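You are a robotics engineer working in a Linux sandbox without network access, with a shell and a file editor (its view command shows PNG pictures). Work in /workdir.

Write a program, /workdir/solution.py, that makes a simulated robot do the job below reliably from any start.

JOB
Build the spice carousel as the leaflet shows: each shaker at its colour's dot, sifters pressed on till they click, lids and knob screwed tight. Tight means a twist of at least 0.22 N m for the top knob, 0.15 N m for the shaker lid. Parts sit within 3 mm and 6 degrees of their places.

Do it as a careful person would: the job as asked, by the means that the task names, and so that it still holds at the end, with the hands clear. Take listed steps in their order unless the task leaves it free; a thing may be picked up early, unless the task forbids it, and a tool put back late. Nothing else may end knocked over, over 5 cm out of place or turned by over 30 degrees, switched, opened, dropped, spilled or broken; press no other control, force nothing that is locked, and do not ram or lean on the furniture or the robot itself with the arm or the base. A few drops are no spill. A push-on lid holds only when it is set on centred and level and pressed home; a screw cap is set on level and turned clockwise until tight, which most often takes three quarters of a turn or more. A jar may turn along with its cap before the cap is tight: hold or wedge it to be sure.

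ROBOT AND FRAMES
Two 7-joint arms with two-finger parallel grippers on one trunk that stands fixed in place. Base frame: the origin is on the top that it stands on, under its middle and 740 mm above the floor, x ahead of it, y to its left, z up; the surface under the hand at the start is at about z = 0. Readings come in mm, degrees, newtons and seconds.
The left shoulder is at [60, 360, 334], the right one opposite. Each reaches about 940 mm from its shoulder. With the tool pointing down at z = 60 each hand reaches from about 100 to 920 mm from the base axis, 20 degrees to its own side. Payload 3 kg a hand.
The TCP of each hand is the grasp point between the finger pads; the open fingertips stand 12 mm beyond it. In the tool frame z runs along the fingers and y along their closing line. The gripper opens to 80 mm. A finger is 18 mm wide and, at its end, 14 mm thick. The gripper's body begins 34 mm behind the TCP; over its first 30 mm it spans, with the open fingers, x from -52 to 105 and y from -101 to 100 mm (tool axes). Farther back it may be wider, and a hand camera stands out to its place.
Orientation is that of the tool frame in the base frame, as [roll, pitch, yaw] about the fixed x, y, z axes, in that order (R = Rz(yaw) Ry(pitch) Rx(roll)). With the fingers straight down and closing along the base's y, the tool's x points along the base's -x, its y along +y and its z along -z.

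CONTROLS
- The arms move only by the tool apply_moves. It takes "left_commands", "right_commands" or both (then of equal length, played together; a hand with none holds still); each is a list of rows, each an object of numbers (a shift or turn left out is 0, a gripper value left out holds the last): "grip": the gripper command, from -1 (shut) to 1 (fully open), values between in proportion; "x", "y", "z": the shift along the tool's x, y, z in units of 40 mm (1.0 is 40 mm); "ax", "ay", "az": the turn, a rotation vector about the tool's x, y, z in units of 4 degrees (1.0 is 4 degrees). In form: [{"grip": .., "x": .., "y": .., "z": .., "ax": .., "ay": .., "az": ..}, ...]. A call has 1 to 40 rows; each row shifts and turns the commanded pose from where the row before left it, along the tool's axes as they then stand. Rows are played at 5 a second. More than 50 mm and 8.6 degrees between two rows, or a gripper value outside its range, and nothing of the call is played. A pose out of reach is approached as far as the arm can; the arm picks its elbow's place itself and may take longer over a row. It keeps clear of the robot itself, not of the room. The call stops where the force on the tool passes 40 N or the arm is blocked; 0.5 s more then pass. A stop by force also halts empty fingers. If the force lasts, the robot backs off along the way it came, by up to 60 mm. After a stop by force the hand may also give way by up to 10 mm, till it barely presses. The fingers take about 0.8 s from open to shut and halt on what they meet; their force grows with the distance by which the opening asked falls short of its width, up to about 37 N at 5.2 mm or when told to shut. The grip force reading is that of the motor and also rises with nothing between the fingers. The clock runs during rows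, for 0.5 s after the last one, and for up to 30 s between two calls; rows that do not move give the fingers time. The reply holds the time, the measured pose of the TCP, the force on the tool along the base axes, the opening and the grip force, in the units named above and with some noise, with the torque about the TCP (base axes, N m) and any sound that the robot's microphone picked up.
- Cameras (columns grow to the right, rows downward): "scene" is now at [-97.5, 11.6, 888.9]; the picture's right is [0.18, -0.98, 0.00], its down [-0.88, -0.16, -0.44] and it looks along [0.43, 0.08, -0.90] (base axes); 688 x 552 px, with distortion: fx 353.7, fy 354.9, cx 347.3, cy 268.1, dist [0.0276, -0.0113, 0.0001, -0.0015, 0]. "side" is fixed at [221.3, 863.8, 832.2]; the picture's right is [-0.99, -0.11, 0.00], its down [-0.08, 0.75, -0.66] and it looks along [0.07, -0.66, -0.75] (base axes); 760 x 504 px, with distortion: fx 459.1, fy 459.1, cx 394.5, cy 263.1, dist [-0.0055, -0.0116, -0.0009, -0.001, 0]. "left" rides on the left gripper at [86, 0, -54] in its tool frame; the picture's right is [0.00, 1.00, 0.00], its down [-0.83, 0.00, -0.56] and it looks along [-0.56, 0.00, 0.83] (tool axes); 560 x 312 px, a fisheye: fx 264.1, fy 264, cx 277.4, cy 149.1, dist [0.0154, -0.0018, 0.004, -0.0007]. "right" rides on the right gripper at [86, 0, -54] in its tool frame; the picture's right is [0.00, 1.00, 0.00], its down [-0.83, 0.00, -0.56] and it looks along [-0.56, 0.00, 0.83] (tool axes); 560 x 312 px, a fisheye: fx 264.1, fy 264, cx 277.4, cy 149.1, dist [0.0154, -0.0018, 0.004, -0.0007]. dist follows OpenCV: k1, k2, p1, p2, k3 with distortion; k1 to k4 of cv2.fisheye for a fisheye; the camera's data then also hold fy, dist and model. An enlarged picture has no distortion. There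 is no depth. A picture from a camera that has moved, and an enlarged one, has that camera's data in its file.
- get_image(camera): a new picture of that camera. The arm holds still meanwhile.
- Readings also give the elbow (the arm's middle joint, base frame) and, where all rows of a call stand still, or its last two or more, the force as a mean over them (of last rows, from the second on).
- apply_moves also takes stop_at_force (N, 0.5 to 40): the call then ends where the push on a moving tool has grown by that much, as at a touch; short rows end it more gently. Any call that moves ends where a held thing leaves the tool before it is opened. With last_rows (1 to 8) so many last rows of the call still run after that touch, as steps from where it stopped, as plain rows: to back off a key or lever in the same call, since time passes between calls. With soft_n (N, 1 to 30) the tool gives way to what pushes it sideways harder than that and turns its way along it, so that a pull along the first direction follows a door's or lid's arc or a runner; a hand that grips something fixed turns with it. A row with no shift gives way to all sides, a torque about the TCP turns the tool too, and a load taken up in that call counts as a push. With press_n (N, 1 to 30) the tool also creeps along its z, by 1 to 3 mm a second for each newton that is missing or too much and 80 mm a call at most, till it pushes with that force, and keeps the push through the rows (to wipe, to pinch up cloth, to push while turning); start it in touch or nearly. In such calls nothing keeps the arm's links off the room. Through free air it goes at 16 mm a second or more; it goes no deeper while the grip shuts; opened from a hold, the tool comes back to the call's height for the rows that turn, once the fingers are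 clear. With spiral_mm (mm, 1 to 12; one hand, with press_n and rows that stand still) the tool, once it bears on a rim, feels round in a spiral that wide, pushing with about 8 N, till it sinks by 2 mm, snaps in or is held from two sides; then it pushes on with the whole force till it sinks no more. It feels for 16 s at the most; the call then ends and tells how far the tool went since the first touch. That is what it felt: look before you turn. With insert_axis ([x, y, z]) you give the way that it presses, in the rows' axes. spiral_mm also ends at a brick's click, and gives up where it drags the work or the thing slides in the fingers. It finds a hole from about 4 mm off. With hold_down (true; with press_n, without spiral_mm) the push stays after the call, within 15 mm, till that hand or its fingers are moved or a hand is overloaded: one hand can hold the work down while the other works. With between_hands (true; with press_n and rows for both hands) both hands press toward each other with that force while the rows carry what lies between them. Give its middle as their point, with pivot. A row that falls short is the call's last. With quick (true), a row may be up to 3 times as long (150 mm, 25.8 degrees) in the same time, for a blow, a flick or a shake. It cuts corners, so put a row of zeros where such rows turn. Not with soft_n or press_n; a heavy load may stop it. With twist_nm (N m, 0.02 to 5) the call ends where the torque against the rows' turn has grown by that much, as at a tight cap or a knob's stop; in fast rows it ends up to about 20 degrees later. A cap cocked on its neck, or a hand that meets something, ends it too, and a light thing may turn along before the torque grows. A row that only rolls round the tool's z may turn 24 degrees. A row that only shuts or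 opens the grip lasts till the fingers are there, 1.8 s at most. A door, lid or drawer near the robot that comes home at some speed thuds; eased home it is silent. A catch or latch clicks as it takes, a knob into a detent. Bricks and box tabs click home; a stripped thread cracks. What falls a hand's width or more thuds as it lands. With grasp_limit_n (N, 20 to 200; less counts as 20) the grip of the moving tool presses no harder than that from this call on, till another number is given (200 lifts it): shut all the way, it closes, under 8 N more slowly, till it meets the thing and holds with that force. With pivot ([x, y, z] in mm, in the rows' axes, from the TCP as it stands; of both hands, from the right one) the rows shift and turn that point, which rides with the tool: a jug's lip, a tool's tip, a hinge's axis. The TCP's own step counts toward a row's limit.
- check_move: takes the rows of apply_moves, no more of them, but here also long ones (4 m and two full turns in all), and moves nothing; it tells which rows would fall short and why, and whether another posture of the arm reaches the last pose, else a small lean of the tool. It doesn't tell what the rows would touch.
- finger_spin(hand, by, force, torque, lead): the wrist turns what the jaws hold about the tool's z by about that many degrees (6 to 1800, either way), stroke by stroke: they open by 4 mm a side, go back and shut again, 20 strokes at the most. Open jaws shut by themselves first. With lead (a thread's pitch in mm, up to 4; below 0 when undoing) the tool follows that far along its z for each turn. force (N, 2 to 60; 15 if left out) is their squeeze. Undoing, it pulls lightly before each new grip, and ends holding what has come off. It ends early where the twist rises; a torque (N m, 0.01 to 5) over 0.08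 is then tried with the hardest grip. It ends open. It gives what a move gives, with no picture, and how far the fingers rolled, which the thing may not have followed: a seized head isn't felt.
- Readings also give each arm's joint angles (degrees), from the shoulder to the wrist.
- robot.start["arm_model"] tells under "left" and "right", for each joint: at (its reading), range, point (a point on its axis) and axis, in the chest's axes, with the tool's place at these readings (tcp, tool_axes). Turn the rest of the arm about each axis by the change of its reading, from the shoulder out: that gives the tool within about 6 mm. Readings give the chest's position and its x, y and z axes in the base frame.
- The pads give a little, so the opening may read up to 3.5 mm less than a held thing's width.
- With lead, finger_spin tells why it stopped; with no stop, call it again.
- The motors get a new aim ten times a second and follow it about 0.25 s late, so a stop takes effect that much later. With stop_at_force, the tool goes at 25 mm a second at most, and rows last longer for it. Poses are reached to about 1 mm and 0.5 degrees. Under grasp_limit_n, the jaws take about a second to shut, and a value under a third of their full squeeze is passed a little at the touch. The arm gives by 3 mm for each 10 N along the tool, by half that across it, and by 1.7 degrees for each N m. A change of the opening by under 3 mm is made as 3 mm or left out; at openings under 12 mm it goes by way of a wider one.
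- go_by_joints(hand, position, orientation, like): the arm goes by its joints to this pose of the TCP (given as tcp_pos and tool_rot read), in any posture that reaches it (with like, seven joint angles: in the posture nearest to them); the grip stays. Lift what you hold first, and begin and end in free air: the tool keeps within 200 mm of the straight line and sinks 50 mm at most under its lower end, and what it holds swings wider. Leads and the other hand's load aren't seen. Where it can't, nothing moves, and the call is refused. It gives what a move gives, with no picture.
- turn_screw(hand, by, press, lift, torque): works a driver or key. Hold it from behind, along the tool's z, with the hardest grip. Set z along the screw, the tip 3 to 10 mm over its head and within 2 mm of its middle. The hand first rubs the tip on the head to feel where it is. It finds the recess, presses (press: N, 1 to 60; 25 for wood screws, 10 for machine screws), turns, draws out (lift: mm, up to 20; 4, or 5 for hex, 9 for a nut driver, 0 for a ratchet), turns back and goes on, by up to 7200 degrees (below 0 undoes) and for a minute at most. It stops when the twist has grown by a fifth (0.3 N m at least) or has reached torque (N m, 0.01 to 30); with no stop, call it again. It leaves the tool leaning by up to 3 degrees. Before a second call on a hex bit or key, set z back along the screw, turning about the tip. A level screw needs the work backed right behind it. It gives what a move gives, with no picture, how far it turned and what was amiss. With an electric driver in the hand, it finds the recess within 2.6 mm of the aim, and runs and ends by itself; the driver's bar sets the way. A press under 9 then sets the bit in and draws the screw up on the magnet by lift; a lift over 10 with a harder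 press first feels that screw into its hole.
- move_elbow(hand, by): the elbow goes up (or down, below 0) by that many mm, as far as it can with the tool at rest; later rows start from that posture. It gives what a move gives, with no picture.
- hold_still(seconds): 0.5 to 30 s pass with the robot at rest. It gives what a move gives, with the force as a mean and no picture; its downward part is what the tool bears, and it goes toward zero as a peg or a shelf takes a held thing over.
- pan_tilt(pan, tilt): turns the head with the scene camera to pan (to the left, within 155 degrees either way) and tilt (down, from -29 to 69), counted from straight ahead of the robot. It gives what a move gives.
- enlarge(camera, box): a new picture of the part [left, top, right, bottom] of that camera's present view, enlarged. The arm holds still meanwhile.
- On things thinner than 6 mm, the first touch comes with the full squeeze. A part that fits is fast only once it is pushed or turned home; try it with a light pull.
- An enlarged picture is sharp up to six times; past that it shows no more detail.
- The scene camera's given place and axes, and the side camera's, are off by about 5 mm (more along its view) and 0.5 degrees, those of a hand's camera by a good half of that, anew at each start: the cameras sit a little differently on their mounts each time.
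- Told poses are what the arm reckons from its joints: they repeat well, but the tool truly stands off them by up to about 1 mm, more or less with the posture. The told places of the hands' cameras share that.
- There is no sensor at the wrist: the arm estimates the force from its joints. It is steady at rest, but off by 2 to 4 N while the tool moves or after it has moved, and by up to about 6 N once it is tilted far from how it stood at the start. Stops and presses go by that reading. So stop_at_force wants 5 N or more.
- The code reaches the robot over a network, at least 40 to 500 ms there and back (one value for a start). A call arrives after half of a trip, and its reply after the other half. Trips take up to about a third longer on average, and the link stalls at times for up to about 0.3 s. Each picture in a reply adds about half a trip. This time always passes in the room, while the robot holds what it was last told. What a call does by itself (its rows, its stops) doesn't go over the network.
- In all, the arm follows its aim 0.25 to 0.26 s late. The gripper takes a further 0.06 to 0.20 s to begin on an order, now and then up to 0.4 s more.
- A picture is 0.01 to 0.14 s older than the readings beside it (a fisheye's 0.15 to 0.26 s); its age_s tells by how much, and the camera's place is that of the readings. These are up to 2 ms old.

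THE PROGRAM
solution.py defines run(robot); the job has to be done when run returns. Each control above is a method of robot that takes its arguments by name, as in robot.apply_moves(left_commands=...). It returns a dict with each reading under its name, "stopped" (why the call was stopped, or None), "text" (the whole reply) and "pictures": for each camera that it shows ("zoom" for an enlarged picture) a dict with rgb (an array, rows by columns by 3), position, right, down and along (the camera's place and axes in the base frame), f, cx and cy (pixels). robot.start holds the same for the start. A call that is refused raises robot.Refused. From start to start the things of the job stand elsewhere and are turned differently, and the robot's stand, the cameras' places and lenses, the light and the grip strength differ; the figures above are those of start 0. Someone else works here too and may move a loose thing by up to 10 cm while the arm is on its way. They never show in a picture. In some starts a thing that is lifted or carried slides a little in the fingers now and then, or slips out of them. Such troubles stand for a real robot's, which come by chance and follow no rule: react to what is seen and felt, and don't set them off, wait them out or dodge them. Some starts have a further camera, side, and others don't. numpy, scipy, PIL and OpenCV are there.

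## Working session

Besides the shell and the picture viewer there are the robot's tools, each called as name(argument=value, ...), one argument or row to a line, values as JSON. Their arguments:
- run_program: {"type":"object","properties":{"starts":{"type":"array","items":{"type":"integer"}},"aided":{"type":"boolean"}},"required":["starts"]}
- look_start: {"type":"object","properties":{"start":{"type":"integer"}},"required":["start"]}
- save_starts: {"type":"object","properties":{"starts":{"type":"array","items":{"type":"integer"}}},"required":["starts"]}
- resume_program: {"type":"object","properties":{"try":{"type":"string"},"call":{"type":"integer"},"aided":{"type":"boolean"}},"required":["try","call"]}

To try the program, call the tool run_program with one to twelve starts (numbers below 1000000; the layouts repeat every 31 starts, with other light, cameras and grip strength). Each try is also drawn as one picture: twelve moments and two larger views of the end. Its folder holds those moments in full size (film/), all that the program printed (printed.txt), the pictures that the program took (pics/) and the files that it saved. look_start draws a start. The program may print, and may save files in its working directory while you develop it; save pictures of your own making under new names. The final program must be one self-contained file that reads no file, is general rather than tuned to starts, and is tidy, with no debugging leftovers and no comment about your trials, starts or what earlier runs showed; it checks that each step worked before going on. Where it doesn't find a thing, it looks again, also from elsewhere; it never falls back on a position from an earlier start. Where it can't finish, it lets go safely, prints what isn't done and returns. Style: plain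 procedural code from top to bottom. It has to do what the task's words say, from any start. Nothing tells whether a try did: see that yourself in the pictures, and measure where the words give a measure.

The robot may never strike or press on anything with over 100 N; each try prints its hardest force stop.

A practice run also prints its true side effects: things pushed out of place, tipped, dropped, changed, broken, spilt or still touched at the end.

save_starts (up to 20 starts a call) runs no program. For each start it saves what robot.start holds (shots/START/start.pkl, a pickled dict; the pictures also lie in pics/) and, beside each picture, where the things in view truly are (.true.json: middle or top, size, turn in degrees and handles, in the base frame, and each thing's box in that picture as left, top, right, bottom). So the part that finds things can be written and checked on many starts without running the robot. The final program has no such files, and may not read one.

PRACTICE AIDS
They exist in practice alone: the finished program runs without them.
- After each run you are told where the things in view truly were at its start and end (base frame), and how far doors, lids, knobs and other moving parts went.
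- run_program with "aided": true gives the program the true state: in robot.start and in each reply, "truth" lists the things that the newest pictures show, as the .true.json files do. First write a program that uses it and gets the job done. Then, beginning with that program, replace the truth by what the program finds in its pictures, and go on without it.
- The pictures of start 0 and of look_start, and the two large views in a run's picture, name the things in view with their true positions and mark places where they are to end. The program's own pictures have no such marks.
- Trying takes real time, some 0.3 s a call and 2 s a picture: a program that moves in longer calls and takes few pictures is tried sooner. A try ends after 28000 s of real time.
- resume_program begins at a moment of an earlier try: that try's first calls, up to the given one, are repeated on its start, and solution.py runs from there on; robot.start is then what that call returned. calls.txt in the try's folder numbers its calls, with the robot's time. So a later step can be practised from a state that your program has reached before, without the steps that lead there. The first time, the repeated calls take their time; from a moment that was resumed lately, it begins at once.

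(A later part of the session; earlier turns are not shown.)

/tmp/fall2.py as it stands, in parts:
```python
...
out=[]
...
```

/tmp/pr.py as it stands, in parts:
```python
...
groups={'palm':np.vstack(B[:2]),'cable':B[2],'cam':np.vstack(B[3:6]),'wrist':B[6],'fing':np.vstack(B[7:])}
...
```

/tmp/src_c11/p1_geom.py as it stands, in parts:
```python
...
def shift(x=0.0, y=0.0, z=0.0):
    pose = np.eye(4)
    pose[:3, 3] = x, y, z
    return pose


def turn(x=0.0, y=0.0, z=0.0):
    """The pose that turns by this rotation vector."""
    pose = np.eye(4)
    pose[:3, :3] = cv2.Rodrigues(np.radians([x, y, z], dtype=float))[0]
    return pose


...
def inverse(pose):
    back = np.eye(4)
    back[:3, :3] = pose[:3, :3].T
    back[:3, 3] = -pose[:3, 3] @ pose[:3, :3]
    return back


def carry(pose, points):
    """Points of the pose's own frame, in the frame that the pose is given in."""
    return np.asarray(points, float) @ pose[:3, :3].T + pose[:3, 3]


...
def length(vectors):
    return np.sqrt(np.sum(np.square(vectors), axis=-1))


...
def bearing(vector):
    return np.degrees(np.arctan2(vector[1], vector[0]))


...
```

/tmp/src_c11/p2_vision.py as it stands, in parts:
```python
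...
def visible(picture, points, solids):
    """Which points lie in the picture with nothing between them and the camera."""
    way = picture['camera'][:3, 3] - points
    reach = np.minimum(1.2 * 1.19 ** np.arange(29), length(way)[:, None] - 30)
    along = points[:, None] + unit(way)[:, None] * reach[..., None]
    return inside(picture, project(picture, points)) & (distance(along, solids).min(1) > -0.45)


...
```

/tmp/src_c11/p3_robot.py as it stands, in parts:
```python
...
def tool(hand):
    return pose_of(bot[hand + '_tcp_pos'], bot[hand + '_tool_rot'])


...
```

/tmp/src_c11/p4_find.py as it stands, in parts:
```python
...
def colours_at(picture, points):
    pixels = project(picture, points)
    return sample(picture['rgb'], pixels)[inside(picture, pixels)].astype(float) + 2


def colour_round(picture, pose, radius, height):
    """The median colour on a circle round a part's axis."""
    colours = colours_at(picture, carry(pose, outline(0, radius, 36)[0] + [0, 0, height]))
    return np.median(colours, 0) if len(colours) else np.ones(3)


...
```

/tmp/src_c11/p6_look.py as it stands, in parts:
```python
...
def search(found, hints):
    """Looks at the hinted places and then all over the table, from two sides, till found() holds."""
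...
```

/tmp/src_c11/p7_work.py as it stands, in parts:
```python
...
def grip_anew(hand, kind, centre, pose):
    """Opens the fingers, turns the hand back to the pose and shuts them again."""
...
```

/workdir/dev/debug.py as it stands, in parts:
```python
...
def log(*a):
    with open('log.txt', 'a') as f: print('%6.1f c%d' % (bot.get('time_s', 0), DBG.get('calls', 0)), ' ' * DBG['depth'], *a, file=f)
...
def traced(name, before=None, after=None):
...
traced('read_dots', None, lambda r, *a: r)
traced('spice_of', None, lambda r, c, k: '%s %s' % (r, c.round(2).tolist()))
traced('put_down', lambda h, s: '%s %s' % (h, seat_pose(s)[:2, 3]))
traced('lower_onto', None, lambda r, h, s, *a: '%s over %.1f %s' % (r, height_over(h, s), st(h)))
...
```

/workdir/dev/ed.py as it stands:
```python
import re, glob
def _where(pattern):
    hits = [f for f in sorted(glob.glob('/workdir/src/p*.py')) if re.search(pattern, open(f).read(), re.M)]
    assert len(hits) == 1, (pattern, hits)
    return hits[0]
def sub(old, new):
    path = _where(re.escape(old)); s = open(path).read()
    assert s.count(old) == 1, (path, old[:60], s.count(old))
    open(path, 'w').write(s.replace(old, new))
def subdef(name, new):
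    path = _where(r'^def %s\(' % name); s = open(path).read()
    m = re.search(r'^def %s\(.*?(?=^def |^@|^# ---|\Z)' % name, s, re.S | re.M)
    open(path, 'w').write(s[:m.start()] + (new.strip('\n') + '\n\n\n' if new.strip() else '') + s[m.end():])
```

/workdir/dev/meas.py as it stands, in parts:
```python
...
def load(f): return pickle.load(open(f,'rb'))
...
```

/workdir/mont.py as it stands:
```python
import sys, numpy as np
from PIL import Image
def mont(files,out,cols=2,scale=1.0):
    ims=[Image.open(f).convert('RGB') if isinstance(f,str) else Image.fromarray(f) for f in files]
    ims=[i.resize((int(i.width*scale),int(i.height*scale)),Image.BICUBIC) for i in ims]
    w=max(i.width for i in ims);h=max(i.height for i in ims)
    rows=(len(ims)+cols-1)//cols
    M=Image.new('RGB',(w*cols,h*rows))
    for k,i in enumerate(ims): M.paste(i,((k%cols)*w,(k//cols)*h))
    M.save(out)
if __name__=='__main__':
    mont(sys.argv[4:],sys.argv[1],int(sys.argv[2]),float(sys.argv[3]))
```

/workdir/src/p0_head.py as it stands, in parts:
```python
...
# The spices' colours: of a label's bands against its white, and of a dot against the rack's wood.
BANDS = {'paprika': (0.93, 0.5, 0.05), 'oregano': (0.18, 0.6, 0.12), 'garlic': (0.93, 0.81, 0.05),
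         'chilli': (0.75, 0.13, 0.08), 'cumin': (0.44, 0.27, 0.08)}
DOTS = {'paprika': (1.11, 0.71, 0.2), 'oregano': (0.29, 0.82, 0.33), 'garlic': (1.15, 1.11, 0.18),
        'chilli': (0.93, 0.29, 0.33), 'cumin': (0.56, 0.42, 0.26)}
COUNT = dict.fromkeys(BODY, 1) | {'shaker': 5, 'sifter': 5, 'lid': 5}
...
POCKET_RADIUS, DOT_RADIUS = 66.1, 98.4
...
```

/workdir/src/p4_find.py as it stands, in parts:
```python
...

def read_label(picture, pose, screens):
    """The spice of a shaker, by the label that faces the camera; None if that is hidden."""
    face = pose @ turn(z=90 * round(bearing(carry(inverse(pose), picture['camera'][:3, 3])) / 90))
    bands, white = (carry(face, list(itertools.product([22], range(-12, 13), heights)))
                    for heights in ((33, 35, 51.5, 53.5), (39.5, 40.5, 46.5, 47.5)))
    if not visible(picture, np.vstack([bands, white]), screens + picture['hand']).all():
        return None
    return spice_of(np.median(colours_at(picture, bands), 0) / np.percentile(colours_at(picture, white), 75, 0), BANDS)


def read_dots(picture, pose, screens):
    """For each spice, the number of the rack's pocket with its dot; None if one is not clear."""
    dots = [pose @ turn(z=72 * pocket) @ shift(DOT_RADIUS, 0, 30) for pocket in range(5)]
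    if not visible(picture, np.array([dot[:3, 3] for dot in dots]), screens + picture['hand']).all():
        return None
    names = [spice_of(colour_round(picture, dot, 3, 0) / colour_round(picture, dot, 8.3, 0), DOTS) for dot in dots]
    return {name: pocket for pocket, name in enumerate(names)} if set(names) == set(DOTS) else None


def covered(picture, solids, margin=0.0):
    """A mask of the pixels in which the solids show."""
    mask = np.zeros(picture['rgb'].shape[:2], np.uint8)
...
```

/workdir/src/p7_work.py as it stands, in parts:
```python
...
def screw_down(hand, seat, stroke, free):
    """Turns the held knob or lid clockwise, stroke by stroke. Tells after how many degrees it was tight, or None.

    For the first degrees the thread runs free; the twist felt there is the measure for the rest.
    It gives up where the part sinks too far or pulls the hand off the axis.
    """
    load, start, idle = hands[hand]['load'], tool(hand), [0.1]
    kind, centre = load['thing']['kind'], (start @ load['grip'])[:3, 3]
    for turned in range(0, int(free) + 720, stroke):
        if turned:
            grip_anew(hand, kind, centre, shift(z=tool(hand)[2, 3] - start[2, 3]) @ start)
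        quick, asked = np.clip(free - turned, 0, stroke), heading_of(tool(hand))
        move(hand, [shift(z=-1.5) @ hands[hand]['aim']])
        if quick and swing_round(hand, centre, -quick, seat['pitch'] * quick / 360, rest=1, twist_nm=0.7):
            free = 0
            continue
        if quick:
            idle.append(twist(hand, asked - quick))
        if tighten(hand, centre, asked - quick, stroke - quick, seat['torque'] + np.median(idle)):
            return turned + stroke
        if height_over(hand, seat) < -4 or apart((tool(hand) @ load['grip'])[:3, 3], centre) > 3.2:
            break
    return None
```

```bash
cd /workdir; grep -v 'twist ->' runs/039_start71/log.txt | cut -c1-220 | grep -A22 -m1 -B3 'find_carousel'; echo ------; grep -v 'twist ->' runs/039_start64/log.txt | cut -c1-220 | grep -B32 -A26 -m1 'not become tight'
```

```text
 911.4 c407  tighten -> True angle 240 limit 0.47 (341.0 119.1 160.3 h182.7 l0.1) F[-1.1, 1.1, 5.0] M[0.15, -0.01, 0.59] gap 33.9
 911.4 c407  screw_down -> 2400 (341.0 119.1 160.3 h182.7 l0.1) F[-1.1, 1.1, 5.0] M[0.15, -0.01, 0.59] gap 33.9
 914.6 c410  locate -> e090 knob (340.4 119.3 145.3 y23.7 t0.0) was (340.6 119.8 145.1 y23.7 t0.0) w 0.76
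 914.6 c410  find_carousel 
 924.7 c416   locate -> e091 rack (339.7 119.2 21.7 y23.8 t0.0) was (340.1 119.3 23.3 y23.7 t0.0) w 0.90
 924.7 c416   spice_of -> chilli [0.94, 0.25, 0.2]
 924.7 c416   spice_of -> garlic [1.16, 1.14, 0.16]
 924.7 c416   spice_of -> None [0.44, 0.86, 0.58]
 924.7 c416   spice_of -> paprika [1.11, 0.68, 0.26]
 924.7 c416   spice_of -> cumin [0.56, 0.4, 0.22]
 924.7 c416   read_dots -> None
 928.2 c419   locate -> e092 rack (339.9 119.4 21.8 y23.8 t0.0) was (339.7 119.2 23.3 y23.8 t0.0) w 0.90
 928.2 c419   spice_of -> chilli [0.94, 0.25, 0.21]
 928.2 c419   spice_of -> garlic [1.16, 1.15, 0.18]
 928.2 c419   spice_of -> None [0.46, 0.87, 0.62]
 928.2 c419   spice_of -> paprika [1.11, 0.69, 0.28]
 928.2 c419   spice_of -> cumin [0.55, 0.41, 0.22]
 928.2 c419   read_dots -> None
 932.9 c422   locate -> e093 rack (339.0 119.3 21.6 y23.9 t0.0) was (339.9 119.4 23.3 y23.8 t0.0) w 0.90
 932.9 c422   spice_of -> chilli [0.94, 0.26, 0.23]
 932.9 c422   spice_of -> garlic [1.16, 1.15, 0.16]
 932.9 c422   spice_of -> None [0.43, 0.86, 0.57]
 932.9 c422   spice_of -> paprika [1.11, 0.69, 0.26]
 932.9 c422   spice_of -> cumin [0.56, 0.41, 0.23]
 932.9 c422   read_dots -> None
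 939.5 c425   locate -> e094 rack (339.7 120.2 21.7 y23.8 t0.0) was (339.0 119.3 23.3 y23.9 t0.0) w 0.90
------
 712.0 c349   fit_in_hand -> e086 sleeve reach 3 shift [ 0.2 -0.1  0.1] turn [-0.  -0.1 -0. ] w 0.72
 712.0 c349  take -> (398.1 268.9 53.4 h149.7 l-0.3) F[-2.0, -0.8, 0.0] M[0.18, -0.17, 0.14] gap 25.8
 712.0 c349  bring left
 720.1 c354   locate -> e087 rack (458.9 -100.6 21.9 y-10.5 t0.0) was (459.2 -100.7 23.3 y-10.6 t0.0) w 0.76
 720.1 c355   fit_in_hand -> e088 sleeve reach 2 shift [0.  0.  0.1] turn [-0.  0.  0.] w 0.71
 723.9 c357   fit_in_hand -> e089 sleeve reach 2 shift [-0.   0.1 -0. ] turn [ 0. -0. -0.] w 0.72
 732.0 c359     . row 26 (left hand): touch  (459.3 -99.7 138.1 h109.3 l-0.4) F [-0.2, -2.1, 0.1] M [0.3, 0.07, 0.05] gap 25.8
 732.0 c359   lower_onto -> True over -0.6 (459.3 -99.7 138.1 h109.3 l-0.4) F[-0.2, -2.1, 0.1] M[0.3, 0.07, 0.05] gap 25.8
 732.0 c359  bring -> stroke 0 over -0.6 off [0.7 0. ] (459.3 -99.7 138.1 h109.3 l-0.4) F[-0.2, -2.1, 0.1] M[0.3, 0.07, 0.05] gap 25.8 J [ 47.  25.   2. 114.  -2.  41. -20.]
 734.7 c362  locate -> e090 sleeve (459.6 -100.2 84.8 y-10.5 t0.0) was (458.9 -100.6 85.3 y-10.5 t0.0) w 0.79
 734.7 c362  next_part =========== knob
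 741.9 c367   take_in -> e091 shaker(401,180) knob(402,322) | 16 loose
 741.9 c367   plan_carry -> knob [402.1 322.5   0.7] ('right', '(402.1 322.5 16.0 h240.0 l-0.0)', '(459.6 -100.2 145.3 y-10.5 t0.0)')
 741.9 c367  take right knob
 758.5 c373   locate -> e092 knob (403.8 323.2 0.0 y0.0 t0.0) was (402.1 322.5 0.7 y0.0 t0.0) w 0.72
 763.6 c376   fit_in_hand -> e093 knob reach 3 shift [ 0.2 -0.3  0.1] turn [0.  0.3 0. ] w 0.74
 763.6 c376  take -> (403.7 323.5 16.2 h240.3 l0.2) F[1.1, 1.1, -0.6] M[-0.17, -0.05, 0.14] gap 34.0
 763.6 c376  bring right
 774.2 c381   locate -> e094 rack (459.8 -100.7 22.1 y-10.5 t0.0) was (458.9 -100.6 23.3 y-10.5 t0.0) w 0.84
 774.2 c382   locate -> e095 sleeve (459.7 -100.2 85.1 y-10.5 t0.0) was (460.4 -100.3 85.3 y-10.5 t0.0) w 0.76
 774.2 c383   fit_in_hand -> e096 knob reach 2 shift [-0.2  0.3 -0.2] turn [-0.  -0.2 -0. ] w 0.63
 774.2 c383   fit_in_hand -> e097 knob reach 12 shift [-0.2  0.3 -0.2] turn [-0.  -0.2 -0. ] w 0.63
 777.7 c385   fit_in_hand -> e098 knob reach 2 shift [-0.1  0.1  0.1] turn [-0.  -0.1  0. ] w 0.68
 781.1 c387     . row 4 (right hand): touch  (459.8 -101.1 168.6 h50.0 l-0.1) F [1.3, -1.5, 0.1] M [0.26, 0.05, 0.09] gap 34.0
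 781.1 c387   lower_onto -> True over 7.4 (459.8 -101.1 168.6 h50.0 l-0.1) F[1.3, -1.5, 0.1] M[0.26, 0.05, 0.09] gap 34.0
 781.1 c387  bring -> stroke 240 over 7.4 off [ 0.4 -1.1] (459.8 -101.1 168.6 h50.0 l-0.1) F[1.3, -1.5, 0.1] M[0.26, 0.05, 0.09] gap 34.0 J [  30.    4.    2.  142.   -0.   34. -197.]
 788.8 c389  tighten -> False angle 0 limit 0.45 (461.0 -100.6 167.7 h169.9 l0.1) F[4.0, -0.2, 1.3] M[-0.42, -0.03, 0.12] gap 34.0
 803.0 c395  grip_anew -> (460.1 -100.8 168.3 h50.0 l-0.2) F[0.3, 0.4, -0.8] M[-0.02, 0.0, -0.09] gap 33.6
 810.7 c397  tighten -> False angle 0 limit 0.41 (461.2 -103.0 167.5 h170.1 l-0.3) F[7.4, -0.3, -0.2] M[-0.21, 0.19, -0.14] gap 33.6
 822.5 c401  grip_anew -> (461.3 -102.4 167.6 h49.9 l-0.0) F[5.5, -2.7, 1.2] M[-0.24, 0.03, -0.01] gap 33.8
 830.3 c403  tighten -> False angle 0 limit 0.42 (456.3 -96.9 168.3 h170.3 l-0.3) F[-8.8, 1.5, 6.1] M[-0.03, 0.2, -0.14] gap 33.8
 830.3 c403  screw_down -> None (456.3 -96.9 168.3 h170.3 l-0.3) F[-8.8, 1.5, 6.1] M[-0.03, 0.2, -0.14] gap 33.8
 833.9 c405  !! fit_screwed Setback('the knob has not become tight')
 833.9 c405  recover 
 833.9 c405  find_carousel 
 837.5 c408   locate -> e099 rack (452.2 -97.5 21.8 y-27.1 t0.0) was (459.8 -100.7 23.3 y-10.5 t0.0) w 0.87
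 837.5 c408   spice_of -> oregano [0.28, 0.85, 0.23]
 837.5 c408   spice_of -> paprika [1.13, 0.69, 0.12]
 837.5 c408   spice_of -> cumin [0.56, 0.43, 0.29]
 837.5 c408   spice_of -> chilli [0.93, 0.34, 0.37]
 837.5 c408   spice_of -> garlic [1.17, 1.15, 0.17]
 837.5 c408   read_dots -> {'oregano': 0, 'paprika': 1, 'cumin': 2, 'chilli': 3, 'garlic': 4}
 837.5 c408  next_part =========== knob
 837.5 c408   plan_carry -> knob [452.2 -96.9 153.1] ('right', '(452.2 -96.9 169.1 h212.9 l-0.0)', '(452.2 -96.9 145.1 y-27.1 t0.0)')
 837.5 c408  take right knob
 850.6 c413   fit_in_hand -> e100 knob reach 8 shift [ 0.4 -0.1  3.5] turn [-0.   0.4  0. ] w 0.70
 850.6 c413  take -> (451.9 -97.5 169.5 h52.7 l0.2) F[0.3, 0.6, 0.1] M[-0.14, -0.04, 0.12] gap 33.2
 858.8 c415  tighten -> False angle 0.0 limit 0.48 (454.5 -96.7 168.9 h172.8 l0.3) F[1.9, 1.7, 2.3] M[0.03, -0.18, 0.15] gap 33.2
 870.0 c419  grip_anew -> (452.1 -97.5 168.7 h52.8 l0.2) F[0.1, -1.7, 0.8] M[-0.1, -0.19, -0.14] gap 33.2
 877.7 c421  tighten -> False angle 0.0 limit 0.48 (454.3 -96.6 167.9 h172.5 l0.4) F[5.0, 0.1, -1.1] M[-0.09, -0.03, 0.08] gap 33.2
 889.4 c425  grip_anew -> (452.2 -97.7 168.2 h53.1 l0.2) F[1.4, -1.8, -0.6] M[-0.17, -0.05, -0.17] gap 33.2
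 898.0 c427  tighten -> False angle 0.0 limit 0.41 (454.4 -96.6 167.5 h172.7 l0.3) F[5.1, -2.1, 0.7] M[-0.14, 0.0, 0.13] gap 33.2
 909.6 c431  grip_anew -> (451.8 -97.6 167.6 h52.8 l0.3) F[0.8, -0.1, 1.2] M[-0.27, 0.04, -0.05] gap 33.2
 946.2 c469  tighten -> False angle 109.02649111959363 limit 0.34 (454.8 -96.4 166.8 h173.7 l0.3) F[-1.9, -0.1, 11.7] M[-0.3, -0.06, 0.03] gap 33.2
 958.0 c473  grip_anew -> (452.0 -97.6 166.3 h53.1 l-0.0) F[1.3, 0.9, -0.7] M[-0.2, -0.02, -0.07] gap 33.2
1029.0 c554  tighten -> False angle 240.0 limit 0.34 (454.9 -96.5 165.5 h173.2 l-0.2) F[-3.9, 2.9, 12.5] M[-0.16, 0.29, -0.1] gap 32.8
1040.4 c558  grip_anew -> (453.0 -97.2 165.8 h52.8 l-0.0) F[0.9, 1.3, -0.5] M[-0.18, 0.07, 0.0] gap 33.0
1111.2 c639  tighten -> False angle 240.0 limit 0.34 (455.8 -98.7 164.4 h173.3 l0.4) F[4.9, 11.3, 12.1] M[0.31, 0.37, 0.17] gap 32.8
1122.8 c643  grip_anew -> (453.3 -98.9 164.8 h52.7 l0.1) F[4.4, -1.2, -0.4] M[-0.27, 0.12, -0.18] gap 32.8
```

```bash
cd /workdir && cat > /tmp/knob.py <<'E'
import re,sys,glob
import numpy as np
for d in sys.argv[1:]:
  for f in sorted(glob.glob('runs/%s*/log.txt'%d)):
    L=open(f).read().splitlines(); on=False; out=[]
    for l in L:
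        if 'next_part ====' in l: on='knob' in l
        if on and re.search(r'(tighten|grip_anew|bring|take) ->',l):
            m=re.search(r'\((-?[\d.]+) (-?[\d.]+) (-?[\d.]+) h',l); p=np.array(m.groups(),float)
            if 'take' in l: p0=p; continue
            if 'bring' in l: p0=p; out.append(l[l.index('J ['):].replace('. ',' ')); continue
            out.append(('g' if 'grip' in l else 't')+'%.1f'%np.hypot(*(p-p0)[:2]))
    print(f[5:16],' '.join(out))
E
python3 /tmp/knob.py 035 036 039; dev/show 039_start71 91 92 plain
```

```text
035_start1/ J [ 39  -0   6 147   1  33 112.] t0.8 g0.4 t0.9 g0.7 t0.6 g0.4 t0.6 g0.4 t1.0 g0.4 t1.3 g0.4 t0.7 g0.1 t0.8 g0.3 t1.1 g0.4 t0.5
035_start12 J [ 41 -10   2 159   1  32  39.] t0.1 g0.0 t0.4 g0.4 t0.4 g0.5 t0.3 g0.1 t0.5 g0.1 t0.4 g0.2 t0.7 g0.8 t1.3 g0.0 t0.6 g0.2 t0.2
035_start13 J [ 29 -12   3 161   2  30 113.] t3.1 g1.1 t4.6 g1.1 t4.8 g0.7 t4.1 g1.3 t5.8 g0.4 t2.7 g1.9 t4.1 g2.3 t7.0 t0.2 g0.2 t0.2 g0.1 t0.4 g0.4 t0.4 g0.5 t0.8 g0.7 t1.8
035_start14 J [  56   15    4  126   -1   40 -203.] t1.2 g0.4 t0.5 g0.3 t0.9 g0.4 t1.1 g0.3 t0.9 g0.1 t0.7 g0.2 t0.7 g0.4 t0.3 g0.3 t0.5 g0.2 t0.4
035_start15 J [  55   27    4  107   -2   46 -195.] t1.1 g0.6 t0.9 g0.5 t1.7 g0.4 t0.8 g0.2 t1.3 g0.2 t0.9 g0.3 t1.4 g0.4 t1.4 g0.3 t1.6 g0.1 t0.2
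035_start4/ J [ 34  -9   2 157   0  32  40.] t0.9 g0.1 t0.6 g0.1 t0.6 g0.5 t0.3 g0.6 t1.2 g0.4 t1.2 g0.6 t0.4 g0.3 t0.4 g0.7 t0.7 g0.2 t0.2
036_start34 J [ 34 -14   2 162   0  32  50.] t1.4 g0.3 t1.1 g0.6 t0.8 g0.1 t1.0 g0.1 t0.9 g0.1 t1.0 g0.1 t0.9 g0.2 t1.1 g0.7 t0.1 g0.1 t0.2
036_start36 J [ 40 -12   3 161 -22  33 106.] t0.6 g0.3 t0.6 g0.1 t0.9 g0.2 t0.9 g0.3 t1.1 g0.1 t0.8 g0.3 t0.6 g0.1 t1.1 g0.1 t0.6 g0.3 t0.2
036_start37 J [ 36 -10   2 159   1  32 111.] t0.8 g0.5 t1.3 g0.2 t1.5 g0.4 t1.0 g0.3 t0.9 g0.5 t1.5 g0.6 t0.8 g0.3 t1.4 g0.1 t1.2 g0.6 t0.6
036_start39 J [ 46   1   5 144 -19  38 115.] t1.2 g0.4 t0.8 g0.1 t1.1 g0.4 t0.9 g0.0 t1.2 g0.5 t1.3 g0.0 t1.0 g0.3 t1.2 g0.1 t1.1 g0.4 t1.0
036_start41 J [ 29 -13   1 162   0  31  35.] t0.3 g0.3 t0.6 g0.3 t0.5 g1.2 t1.8 g0.2 t0.9 g0.2 t0.9 g0.4 t1.1 g0.3 t0.6 g0.3 t1.0 g0.1 t0.3
036_start44 J [ 30 -11   2 160   0  32 108.] t0.3 g0.4 t0.3 g0.3 t0.3 g0.2 t0.6 g0.1 t0.5 g0.2 t0.4 g0.4 t0.8 g0.4 t1.0 g0.3 t0.8 g0.8 t0.7
039_start62 J [  44    3    6  143   -0   35 -203.] t0.3 g0.2 t0.0 g0.1 t0.2 g0.0 t0.3 g0.5 t0.5 g0.2 t0.2 g0.1 t0.3 g0.3 t0.3 g0.4 t0.3 g0.1 t0.2
039_start64 J [  30    4    2  142   -0   34 -197.] t1.3 g0.4 t2.4 g2.0 t5.5 t2.7 g0.2 t2.6 g0.4 t2.7 g0.1 t3.1 g0.1 t3.2 g1.1 t4.1 g2.0 t1.9
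039_start69 J [ 31 -12   1 160  -0  32  78.] t1.1 g0.1 t1.5 g0.3 t1.5 g0.2 t1.5 g0.2 t1.2 g0.4 t1.8 g0.5 t0.5 g0.5 t0.5 g0.4 t1.0 g0.5 t1.0
039_start71 J [ 41 -13  -0 161  -1  31  55.] t0.2 g0.2 t0.0 g0.3 t0.4 g0.8 t0.4 g0.5 t1.0 g0.2 t0.8 g0.2 t0.4 g0.4 t1.1 g0.1 t0.9 g0.5 t0.6
039_start73 J [ 35 -12   1 161   0  31  46.] t1.0 g0.1 t0.6 g0.1 t0.8 g0.2 t0.8 g0.3 t0.5 g0.2 t0.4 g0.4 t0.5 g0.1 t0.2 g0.1 t0.3 g0.2 t0.2
039_start76 J [ 32 -11   0 160   1  32  87.] t0.1 g0.4 t0.4 g0.1 t0.4 g0.1 t0.4 g0.4 t0.2 g0.3 t0.8 g0.6 t1.2 g0.3 t0.6 g0.3 t0.4 g0.1 t0.1
```

View /workdir/v/a.png

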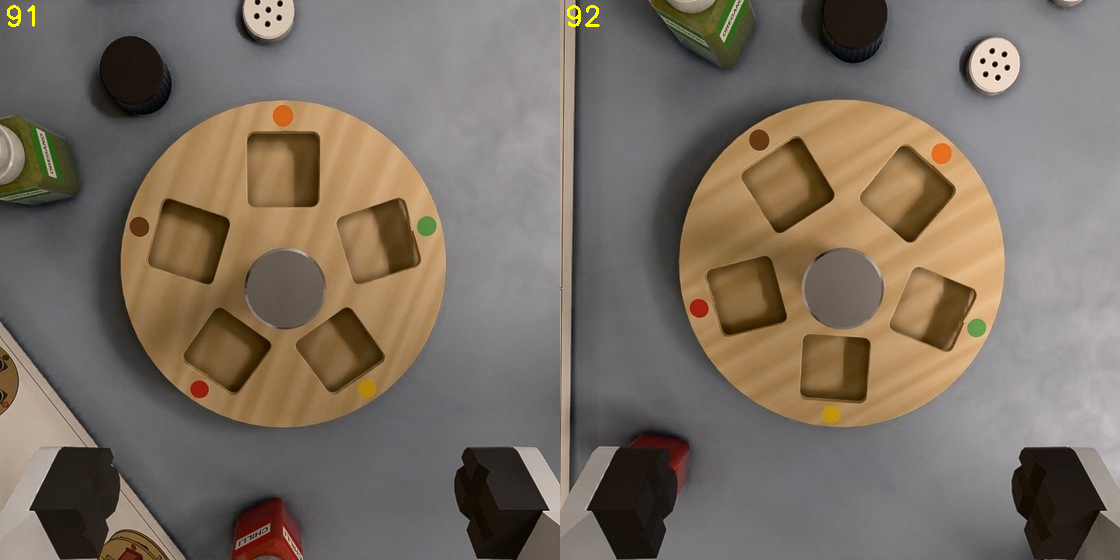

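```bash
cd /workdir && cat > /tmp/col.py <<'E'
exec(open('/workdir/dev/off.py').read())
import re
lab,dots=[],[]
for f in sorted(glob.glob('runs/0[23]*/log.txt')):
    L=open(f).read().splitlines(); buf=[]
    for l in L:
        m=re.search(r'spice_of -> (\w+) (\[.*\])',l)
        if m: buf.append((m.group(1),np.array(eval(m.group(2))),f[5:16])); continue
        if 'read_dots' in l and len(buf)>=5: dots.append(buf[-5:]); buf=buf[:-5]
        lab+=buf; buf=[]
print(len(lab),len(dots))
rows=[]
for n,c,f in lab:
    d=sorted((length(c-BANDS[k]),k) for k in BANDS); rows.append((d[0][0]/d[1][0],d[0][0],n,d[1][1],c,f))
for r in sorted(rows,key=lambda r:-r[0])[:12]: print('%.2f %.2f'%r[:2],*r[2:])
for k in BANDS: print(k,np.median([c for n,c,f in lab if n==k],0),np.median([c for d in dots for n,c,f in d if n==k],0),np.max([c for d in dots for n,c,f in d if n==k],0))
rows=[]
for d in dots:
    C=np.array([c for n,c,f in d]); m=sorted(np.sum((C-[DOTS[k] for k in o])**2) for o in itertools.permutations(DOTS)); rows.append((m[0],m[1],d[0][2]))
for r in sorted(rows,key=lambda r:r[1]-r[0])[:4]+sorted(rows)[-3:]: print('%.2f %.2f %s'%r)
E
python3 /tmp/col.py; grep -v 'twist ->' runs/035_start13/log.txt | cut -c1-200 | grep -A30 -m1 '=== knob' | cut -c1-190
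```

```text
215 119
0.52 0.27 None paprika [1.14 0.98 0.04] 035_start14
0.51 0.26 None paprika [1.14 0.97 0.04] 028_start5/
0.49 0.25 None paprika [1.12 0.98 0.05] 039_start76
0.49 0.25 garlic paprika [1.12 0.97 0.05] 039_start76
0.49 0.24 garlic paprika [1.12 0.96 0.04] 028_start5/
0.47 0.23 garlic paprika [1.11 0.95 0.04] 039_start69
0.46 0.23 garlic paprika [1.1  0.96 0.05] 039_start64
0.43 0.20 garlic paprika [1.08 0.94 0.05] 035_start14
0.40 0.17 garlic paprika [1.07 0.91 0.04] 034_start7/
0.38 0.13 chilli paprika [0.88 0.15 0.05] 035_start12
0.35 0.10 paprika garlic [1.03 0.53 0.04] 036_start34
0.34 0.14 garlic paprika [1.04 0.89 0.03] 028_start1/
paprika [0.94 0.5  0.03] [1.12 0.69 0.25] [1.17 0.74 0.39]
oregano [0.18 0.59 0.1 ] [0.32 0.84 0.36] [0.4  0.88 0.53]
garlic [0.95 0.82 0.04] [1.16 1.15 0.18] [1.19 1.18 0.42]
chilli [0.78 0.11 0.05] [0.94 0.26 0.22] [0.97 0.42 0.49]
cumin [0.45 0.26 0.05] [0.56 0.41 0.23] [0.68 0.49 0.47]
0.16 0.25 031_start9/
0.11 0.27 031_start9/
0.12 0.37 039_start62
0.05 0.31 026_start13
0.18 0.50 026_start13
0.20 0.50 026_start13
0.25 0.53 026_start13
 559.1 c284  next_part =========== knob
 563.5 c287   take_in -> e078 knob(462,320) | 16 loose
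 563.5 c287   plan_carry -> knob [461.5 319.9   0.4] ('left', '(461.5 319.9 16.0 h90.0 l-0.0)', '(380.8 159.6 145.3 y2.3 t0.0)')
 563.5 c287  take left knob
 572.8 c290   locate -> e079 knob (461.5 320.3 0.2 y0.0 t0.0) was (461.5 319.9 0.4 y0.0 t0.0) w 0.71
 578.5 c293   fit_in_hand -> e080 knob reach 3 shift [ 0.4  0.3 -0.1] turn [-0.   0.3  0. ] w 0.72
 578.5 c293  take -> (461.5 320.2 15.8 h89.9 l0.0) F[-0.2, 0.5, 0.6] M[0.14, 0.02, 0.13] gap 33.8
 578.5 c293  bring left
 589.3 c298   locate -> e081 rack (381.1 159.5 22.5 y2.3 t0.0) was (380.6 159.1 23.3 y2.3 t0.0) w 0.83
 589.3 c299   locate -> e082 sleeve (380.5 159.6 85.2 y2.3 t0.0) was (381.3 160.0 85.3 y2.3 t0.0) w 0.72
 589.3 c300   fit_in_hand -> e083 knob reach 2 shift [-0.1 -0.3  0.1] turn [ 0.   0.1 -0. ] w 0.59
 589.3 c300   fit_in_hand -> e084 knob reach 12 shift [-0.1 -0.3  0.1] turn [ 0.   0.1 -0. ] w 0.59
 592.9 c302   fit_in_hand -> e085 knob reach 2 shift [ 0.   0.2 -0. ] turn [-0.  0. -0.] w 0.60
 592.9 c302   fit_in_hand -> e086 knob reach 12 shift [ 0.   0.2 -0. ] turn [-0.  0. -0.] w 0.60
 596.3 c304     . row 4 (left hand): touch  (380.7 159.1 171.4 h262.1 l0.1) F [-1.3, 1.8, -0.1] M [0.18, -0.04, 0.23] gap 33.8
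 601.7 c305     . row 5 (left hand): it sank and bears again, or is held from two sides ['the left tool went since the first touch: [-2.5, 0.8, 1.8]'] (378.1 159.7 170.5 h262.1 l-0.6) F [5.8
 602.5 c306   lower_onto -> True over 7.9 (378.8 159.6 169.0 h262.1 l-0.6) F[7.2, 1.7, 3.3] M[0.02, 0.01, 0.09] gap 33.5
 602.5 c306  bring -> stroke 240 over 7.9 off [-1.3 -0.2] (378.8 159.6 169.0 h262.1 l-0.6) F[7.2, 1.7, 3.3] M[0.02, 0.01, 0.09] gap 33.5 J [ 29. -12.   3. 161.   2.  30. 113.]
 610.2 c308  tighten -> False angle 0 limit 0.44 (376.0 158.3 167.3 h21.9 l-0.7) F[-1.8, -6.4, 3.3] M[-0.25, -0.16, 0.15] gap 33.5
 621.7 c312  grip_anew -> (377.9 160.2 167.0 h261.9 l-0.4) F[-7.4, 2.2, 2.8] M[-0.16, -0.06, 0.09] gap 33.8
 629.4 c314  tighten -> False angle 0 limit 0.46 (383.2 158.4 166.9 h22.2 l-0.3) F[5.4, 4.7, 3.1] M[-0.01, 0.1, -0.02] gap 33.8
 644.3 c320  grip_anew -> (379.7 159.0 168.2 h262.0 l-0.5) F[7.1, -0.3, 3.8] M[0.01, -0.15, -0.07] gap 33.8
 652.0 c322  tighten -> False angle 0 limit 0.43 (374.2 160.8 164.0 h21.6 l-0.4) F[-3.8, -4.6, 0.3] M[-0.22, -0.06, 0.1] gap 33.8
 665.2 c327  grip_anew -> (378.8 158.9 164.6 h262.1 l-0.6) F[-7.6, 3.6, -0.1] M[-0.11, 0.02, -0.03] gap 33.8
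 672.9 c329  tighten -> False angle 0 limit 0.40 (382.4 157.6 161.8 h21.8 l-0.8) F[-2.2, 5.6, 0.5] M[0.16, -0.15, 0.03] gap 33.5
 686.2 c335  grip_anew -> (380.1 159.8 163.0 h261.9 l-0.6) F[5.3, 0.6, 1.5] M[-0.08, -0.06, -0.1] gap 34.1
 695.5 c337  tighten -> False angle 0 limit 0.38 (373.3 161.5 162.5 h21.7 l-0.8) F[-8.2, 2.2, 8.6] M[-0.1, -0.26, 0.06] gap 34.1
 710.0 c343  grip_anew -> (378.6 160.0 163.1 h262.1 l-0.8) F[-6.8, 1.7, -0.3] M[0.12, 0.24, 0.11] gap 34.1
 717.7 c345  tighten -> False angle 0 limit 0.38 (379.7 157.1 162.9 h22.0 l-1.1) F[-3.1, -5.4, 0.2] M[-0.08, -0.13, 0.07] gap 33.5
 729.2 c349  grip_anew -> (376.9 159.9 162.4 h262.0 l-0.2) F[-6.9, 1.2, 1.2] M[-0.02, -0.23, 0.03] gap 32.5
 736.9 c351  tighten -> False angle 0 limit 0.39 (380.6 155.9 165.0 h22.1 l-0.4) F[-8.3, -2.1, 10.4] M[-0.07, -0.14, 0.19] gap 32.5
```

```bash
cd /workdir && python3 - <<'E'
exec(open('/workdir/dev/ed.py').read())
subdef('spice_of', '')
subdef('read_label', '''
def read_label(picture, pose, screens):
    """The spice of a shaker, by the label that faces the camera; None if that is hidden or not clear."""
    face = pose @ turn(z=90 * round(bearing(carry(inverse(pose), picture['camera'][:3, 3])) / 90))
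    bands, white = (carry(face, list(itertools.product([22], range(-12, 13), heights)))
                    for heights in ((33, 35, 51.5, 53.5), (39.5, 40.5, 46.5, 47.5)))
    if not visible(picture, np.vstack([bands, white]), screens + picture['hand']).all():
        return None
    colour = np.median(colours_at(picture, bands), 0) / np.percentile(colours_at(picture, white), 75, 0)
    (best, name), (second, _) = sorted((length(colour - known), name) for name, known in BANDS.items())[:2]
    return name if best < 0.62 * second else None
''')
subdef('read_dots', '''
def read_dots(picture, pose, screens):
    """For each spice, the number of the rack's pocket with its dot; None if that is not clear."""
    dots = [pose @ turn(z=72 * pocket) @ shift(DOT_RADIUS, 0, 30) for pocket in range(5)]
    if not visible(picture, np.array([dot[:3, 3] for dot in dots]), screens + picture['hand']).all():
        return None
    colours = np.array([colour_round(picture, dot, 3, 0) / colour_round(picture, dot, 8.3, 0) for dot in dots])
    (best, order), (second, _) = sorted((np.sum((colours - [DOTS[name] for name in order]) ** 2), order)
                                        for order in itertools.permutations(DOTS))[:2]
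    return {name: pocket for pocket, name in enumerate(order)} if best < min(0.8, second - 0.12) else None
''')
sub("""DOTS = {'paprika': (1.11, 0.71, 0.2), 'oregano': (0.29, 0.82, 0.33), 'garlic': (1.15, 1.11, 0.18),
        'chilli': (0.93, 0.29, 0.33), 'cumin': (0.56, 0.42, 0.26)}""", """DOTS = {'paprika': (1.12, 0.69, 0.25), 'oregano': (0.32, 0.84, 0.36), 'garlic': (1.16, 1.15, 0.2),
        'chilli': (0.94, 0.27, 0.26), 'cumin': (0.56, 0.41, 0.25)}""")
sub("""BANDS = {'paprika': (0.93, 0.5, 0.05), 'oregano': (0.18, 0.6, 0.12), 'garlic': (0.93, 0.81, 0.05),
         'chilli': (0.75, 0.13, 0.08), 'cumin': (0.44, 0.27, 0.08)}""", """BANDS = {'paprika': (0.96, 0.51, 0.04), 'oregano': (0.18, 0.6, 0.1), 'garlic': (0.98, 0.84, 0.04),
         'chilli': (0.78, 0.12, 0.06), 'cumin': (0.45, 0.26, 0.06)}""")
sub("""            grip_anew(hand, kind, centre, shift(z=tool(hand)[2, 3] - start[2, 3]) @ start)
""", """            grip_anew(hand, kind, centre, shift(z=tool(hand)[2, 3] - start[2, 3]) @ start)
            centre = (tool(hand) @ load['grip'])[:3, 3]
""")
s=open('dev/debug.py').read()
s=s.replace("traced('spice_of', None, lambda r, c, k: '%s %s' % (r, c.round(2).tolist()))\n","traced('read_label', None, lambda r, *a: r)\n")
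open('dev/debug.py','w').write(s)
E
grep -v 'twist ->' runs/039_start62/log.txt | cut -c1-200 | grep -B14 -A22 -m1 'no room to set'; echo; grep -v 'twist ->' runs/039_start69/log.txt | cut -c1-200 | grep -B8 -A10 -m1 'have missed'; echo;  grep -v 'twist ->' runs/039_start64/log.txt | cut -c1-200 | grep -B8 -A16 -m1 'finds no way'
```

```text
1797.3 c903   locate -> e203 rack (360.9 0.1 23.6 y22.4 t0.0) was (361.2 -1.6 23.3 y22.4 t0.0) w 0.65
1797.3 c904   locate -> e204 sifter (422.3 25.8 104.4 y22.2 t0.0) was (422.2 26.4 104.7 y22.2 t0.0) w 0.65
1797.3 c905   fit_in_hand -> e205 lid reach 2 shift [-1.  -0.  -0.7] turn [-0.  -3.3 -0. ] w 0.73
1801.0 c907   fit_in_hand -> e206 lid reach 2 shift [-0.  -0.   0.1] turn [-0. -0. -0.] w 0.75
1804.4 c909     . row 4 (right hand): touch  (422.3 26.8 136.8 h82.5 l24.6) F [0.3, 1.8, 0.6] M [-0.14, 0.0, 0.05] gap 42.8
1805.6 c910     . row 3 (right hand): touch  (421.7 27.3 136.1 h82.2 l24.6) F [0.0, -0.4, -0.8] M [-0.06, -0.1, -0.08] gap 42.8
1806.9 c911     . row 3 (right hand): touch  (422.6 27.8 135.8 h82.2 l24.6) F [0.0, 0.6, 1.0] M [-0.14, -0.14, 0.01] gap 42.8
1811.9 c912     . row 5 (right hand): it sank and bears again, or is held from two sides ['the right tool went since the first touch: [1.0, 0.4, -6.2]'] (423.5 28.3 129.0 h81.7 l25.2) F [-1.5, -0.4, 0
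1813.0 c913     . row 1 (right hand): touch  (423.9 28.5 129.1 h81.7 l25.2) F [-1.2, 1.2, 1.1] M [-0.01, -0.19, 0.15] gap 42.8
1813.0 c913   lower_onto -> False over 14.4 (423.9 28.5 129.1 h81.7 l25.2) F[-1.2, 1.2, 1.1] M[-0.01, -0.19, 0.15] gap 42.8
1816.2 c916   locate -> e207 rack (360.9 -0.4 23.5 y22.3 t0.0) was (360.9 0.1 23.3 y22.4 t0.0) w 0.67
1816.2 c917   locate -> e208 sifter (423.0 24.0 104.3 y22.2 t0.0) was (422.4 25.3 104.4 y22.2 t0.0) w 0.65
1816.2 c918   fit_in_hand -> e209 lid reach 2 shift [-3.7 -0.2  3.2] turn [ 0.  -8.8  0. ] w 0.42
1816.2 c918   fit_in_hand -> e210 lid reach 12 shift [-4.7  0.1  1.5] turn [  0.  -15.9  -0. ] w 0.73
1818.7 c919   !! bring Setback('no room to set the lid on its place')
1818.7 c919  recover 
1818.7 c919   put_down right [ 480. -340.]
1831.0 c923    fit_in_hand -> e211 lid reach 2 shift [-0.  -0.1  0. ] turn [-0. -0.  0.] w 0.73
1839.3 c925      . row 5 (right hand): touch  (480.3 -340.0 22.0 h-50.0 l8.7) F [-1.6, 1.0, 1.0] M [-0.21, -0.12, 0.02] gap 42.8
1842.2 c927  find_carousel 
1849.9 c931   locate -> e212 rack (360.8 -1.0 22.5 y22.8 t0.0) was (360.9 -0.4 23.3 y22.3 t0.0) w 0.76
1849.9 c931  next_part =========== lid
1855.4 c934   take_in -> e213 lid(458,-171) lid(481,-341) | 3 loose
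1855.4 c934   plan_carry -> lid [ 457.7 -171.1    0.8] ('right', '(457.7 -171.1 22.0 h250.0 l12.0)', '(422.7 23.9 93.3 y22.6 t0.0)')
1855.4 c934  take right lid
1864.3 c937   locate -> e214 lid (458.0 -170.8 0.1 y0.0 t0.0) was (457.7 -171.1 0.8 y0.0 t0.0) w 0.77
1870.3 c940   fit_in_hand -> e215 lid reach 3 shift [-0.6  0.3  0.4] turn [-0.  -0.2  0. ] w 0.68
1870.3 c940  take -> (457.5 -170.8 21.7 h249.8 l12.1) F[-0.7, -0.6, 1.3] M[0.1, -0.09, 0.04] gap 42.8
1870.3 c940  bring right
1880.8 c945   locate -> e216 rack (360.9 -0.0 23.6 y22.4 t0.0) was (360.8 -1.0 23.3 y22.8 t0.0) w 0.69
1880.8 c946   locate -> e217 sifter (422.7 24.3 104.2 y22.2 t0.0) was (422.9 24.5 104.3 y22.2 t0.0) w 0.69
1880.8 c947   fit_in_hand -> e218 lid reach 2 shift [-0.2  0.   0. ] turn [ 0. -0.  0.] w 0.68
1884.6 c949   fit_in_hand -> e219 lid reach 2 shift [-0.1  0.   0. ] turn [ 0.  -0.1  0. ] w 0.66
1888.9 c951   lower_onto -> True over 4.4 (423.2 24.8 119.3 h72.3 l12.0) F[-2.1, 0.1, 5.6] M[-0.16, -0.09, 0.14] gap 42.8
1888.9 c951  bring -> stroke 100 over 4.4 off [0.5 0. ] (423.2 24.8 119.3 h72.3 l12.0) F[-2.1, 0.1, 5.6] M[-0.16, -0.09, 0.14] gap 42.8 J [  45.   21.    3.  123.   -8.   47. -198.]
1893.3 c953  tighten -> False angle 0 limit 0.32 (423.6 24.1 118.6 h-27.7 l11.9) F[-1.2, 1.9, 8.4] M[-0.14, 0.06, 0.0] gap 42.8
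1901.9 c957  grip_anew -> (423.2 24.5 118.7 h72.7 l12.0) F[-1.0, -0.3, 0.6] M[0.05, -0.15, -0.12] gap 42.5

 188.6 c109    fit_in_hand -> e033 shaker reach 2 shift [-0.9  0.  -0.1] turn [ 0.  -0.7  1.5] w 0.68
 196.7 c111      . row 6 (right hand): touch  (380.3 -79.9 76.8 h250.9 l-0.4) F [2.3, -0.1, 0.0] M [-0.15, 0.18, 0.14] gap 35.0
 204.7 c117  take_in -> e034 foot(385,212) shaker(497,95) ring(252,328) sifter(146,141) knob(460,344) lid(224,95) lid(246,177) lid(354,1) sleeve(506,253) | 20 loose
 215.5 c120  take_in -> e035 foot(387,212) shaker(498,96) knob(463,344) lid(354,2) sleeve(507,254) | 20 loose
 215.5 c120  set_aside shaker (497.6 95.6 -0.5 y-0.0 t0.0)
 215.5 c120   plan_carry -> shaker [497.6  95.6  -0.5] ('right', '(497.6 95.6 76.5 h200.0 l-0.0)', '(540.0 -140.0 0.0 y0.0 t0.0)')
 215.5 c120   take right shaker
 226.2 c123    locate -> e036 shaker (497.0 96.2 0.2 y0.0 t0.0) was (497.6 95.6 -0.5 y-0.0 t0.0) w 0.75
 231.4 c125    !! take Setback('the fingers have missed the shaker')
 231.4 c125  recover 
 238.4 c131  lose_sight_of shaker [497.   96.2   0. ]
 238.4 c131  take_in -> e037 foot(385,212) shaker(478,173) ring(252,328) sifter(146,142) knob(460,344) lid(224,95) lid(246,177) lid(354,1) sleeve(506,254) | 20 loose
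 249.3 c134  take_in -> e038 foot(386,213) shaker(479,173) knob(462,344) lid(354,1) lid(247,177) sleeve(506,254) | 20 loose
 249.3 c134  set_aside shaker (478.6 172.7 -0.7 y3.4 t0.0)
 249.3 c134   plan_carry -> shaker [478.6 172.7  -0.7] ('right', '(478.6 172.7 76.5 h213.4 l-0.0)', '(540.0 -140.0 0.0 y0.0 t0.0)')
 249.3 c134   take right shaker
 264.8 c137    locate -> e039 shaker (478.2 173.1 0.5 y2.3 t0.0) was (478.6 172.7 -0.7 y3.4 t0.0) w 0.79
 270.4 c140    fit_in_hand -> e040 shaker reach 3 shift [-0.9 -0.4  0.2] turn [ 0.3 -0.2 -0.2] w 0.75
 270.4 c140   take -> (478.2 173.4 76.2 h213.3 l-0.1) F[2.6, 0.5, 2.3] M[-0.01, 0.3, 0.14] gap 34.7

 486.8 c235  put_down left [ 460. -100.]
 495.1 c241   fit_in_hand -> e060 foot reach 2 shift [ 1.1 -0.1  1.2] turn [0.  0.6 0. ] w 0.72
 514.7 c250  take_in -> e061 foot(459,-101) | 20 loose
 521.4 c252  take_in -> e062 foot(459,-101) | 20 loose
 521.4 c252  next_part =========== ring
 527.2 c255   take_in -> e063 ring(205,361) knob(401,323) sleeve(398,269) | 19 loose
 527.2 c255   plan_carry -> ring [204.6 361.3   0.3] ('right', '(204.6 361.3 16.2 h0.0 l25.0)', '(459.0 -100.8 14.3 y0.0 t0.0)')
 527.2 c255  take right ring
 540.2 c260   !! travel Setback('the right arm finds no way')
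 540.2 c260  recover 
 540.2 c260  find_carousel 
 545.8 c263   locate -> e064 foot (460.0 -101.3 -0.0 y0.0 t0.0) was (459.0 -100.8 0.0 y0.0 t0.0) w 0.71
 545.8 c263  next_part =========== ring
 553.6 c268   take_in -> e065 ring(205,361) knob(401,323) sleeve(398,269) | 19 loose
 553.6 c268   plan_carry -> ring [204.5 361.5   0.5] None
 553.6 c268   set_aside ring (204.5 361.5 0.5 y0.0 t0.0)
 553.6 c268    plan_carry -> ring [204.5 361.5   0.5] ('left', '(209.6 361.5 16.3 h180.0 l-50.0)', '(480.0 640.0 0.0 y0.0 t0.0)')
 553.6 c268    take left ring
 565.9 c271     locate -> e066 ring (205.5 361.6 0.8 y0.0 t0.0) was (204.5 361.5 0.5 y0.0 t0.0) w 0.82
 571.5 c274     fit_in_hand -> e067 ring reach 3 shift [ 0.6 -0.1 -0.2] turn [-0.  -3.9 -0. ] w 0.74
 571.5 c274    take -> (210.2 362.0 17.0 h180.2 l-50.0) F[1.8, -0.8, -0.4] M[0.48, 0.01, 0.05] gap 50.6
 573.5 c275    put_down left [480. 640.]
 581.0 c279     fit_in_hand -> e068 ring reach 2 shift [ 0.  -0.1  0.1] turn [-0. -1.  0.] w 0.70
 596.0 c287   take_in -> e069 ring(480,640) | 19 loose
 596.0 c287   plan_carry -> ring [479.7 639.7   0.8] ('left', '(479.7 639.7 13.5 h210.0 l-0.0)', '(460.0 -101.3 14.3 y0.0 t0.0)')
```

```bash
cd /workdir && dev/mk && python3 - <<'E'
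exec(open('/workdir/dev/off.py').read())
for n in (91,92):
    p=load('runs/039_start71/e%03d_*.pkl'%n); print(read_dots(p,p['items'][0][1],[]))
E
```

```text
2220 lines
{'chilli': 0, 'garlic': 1, 'oregano': 2, 'paprika': 3, 'cumin': 4}
{'chilli': 0, 'garlic': 1, 'oregano': 2, 'paprika': 3, 'cumin': 4}
```

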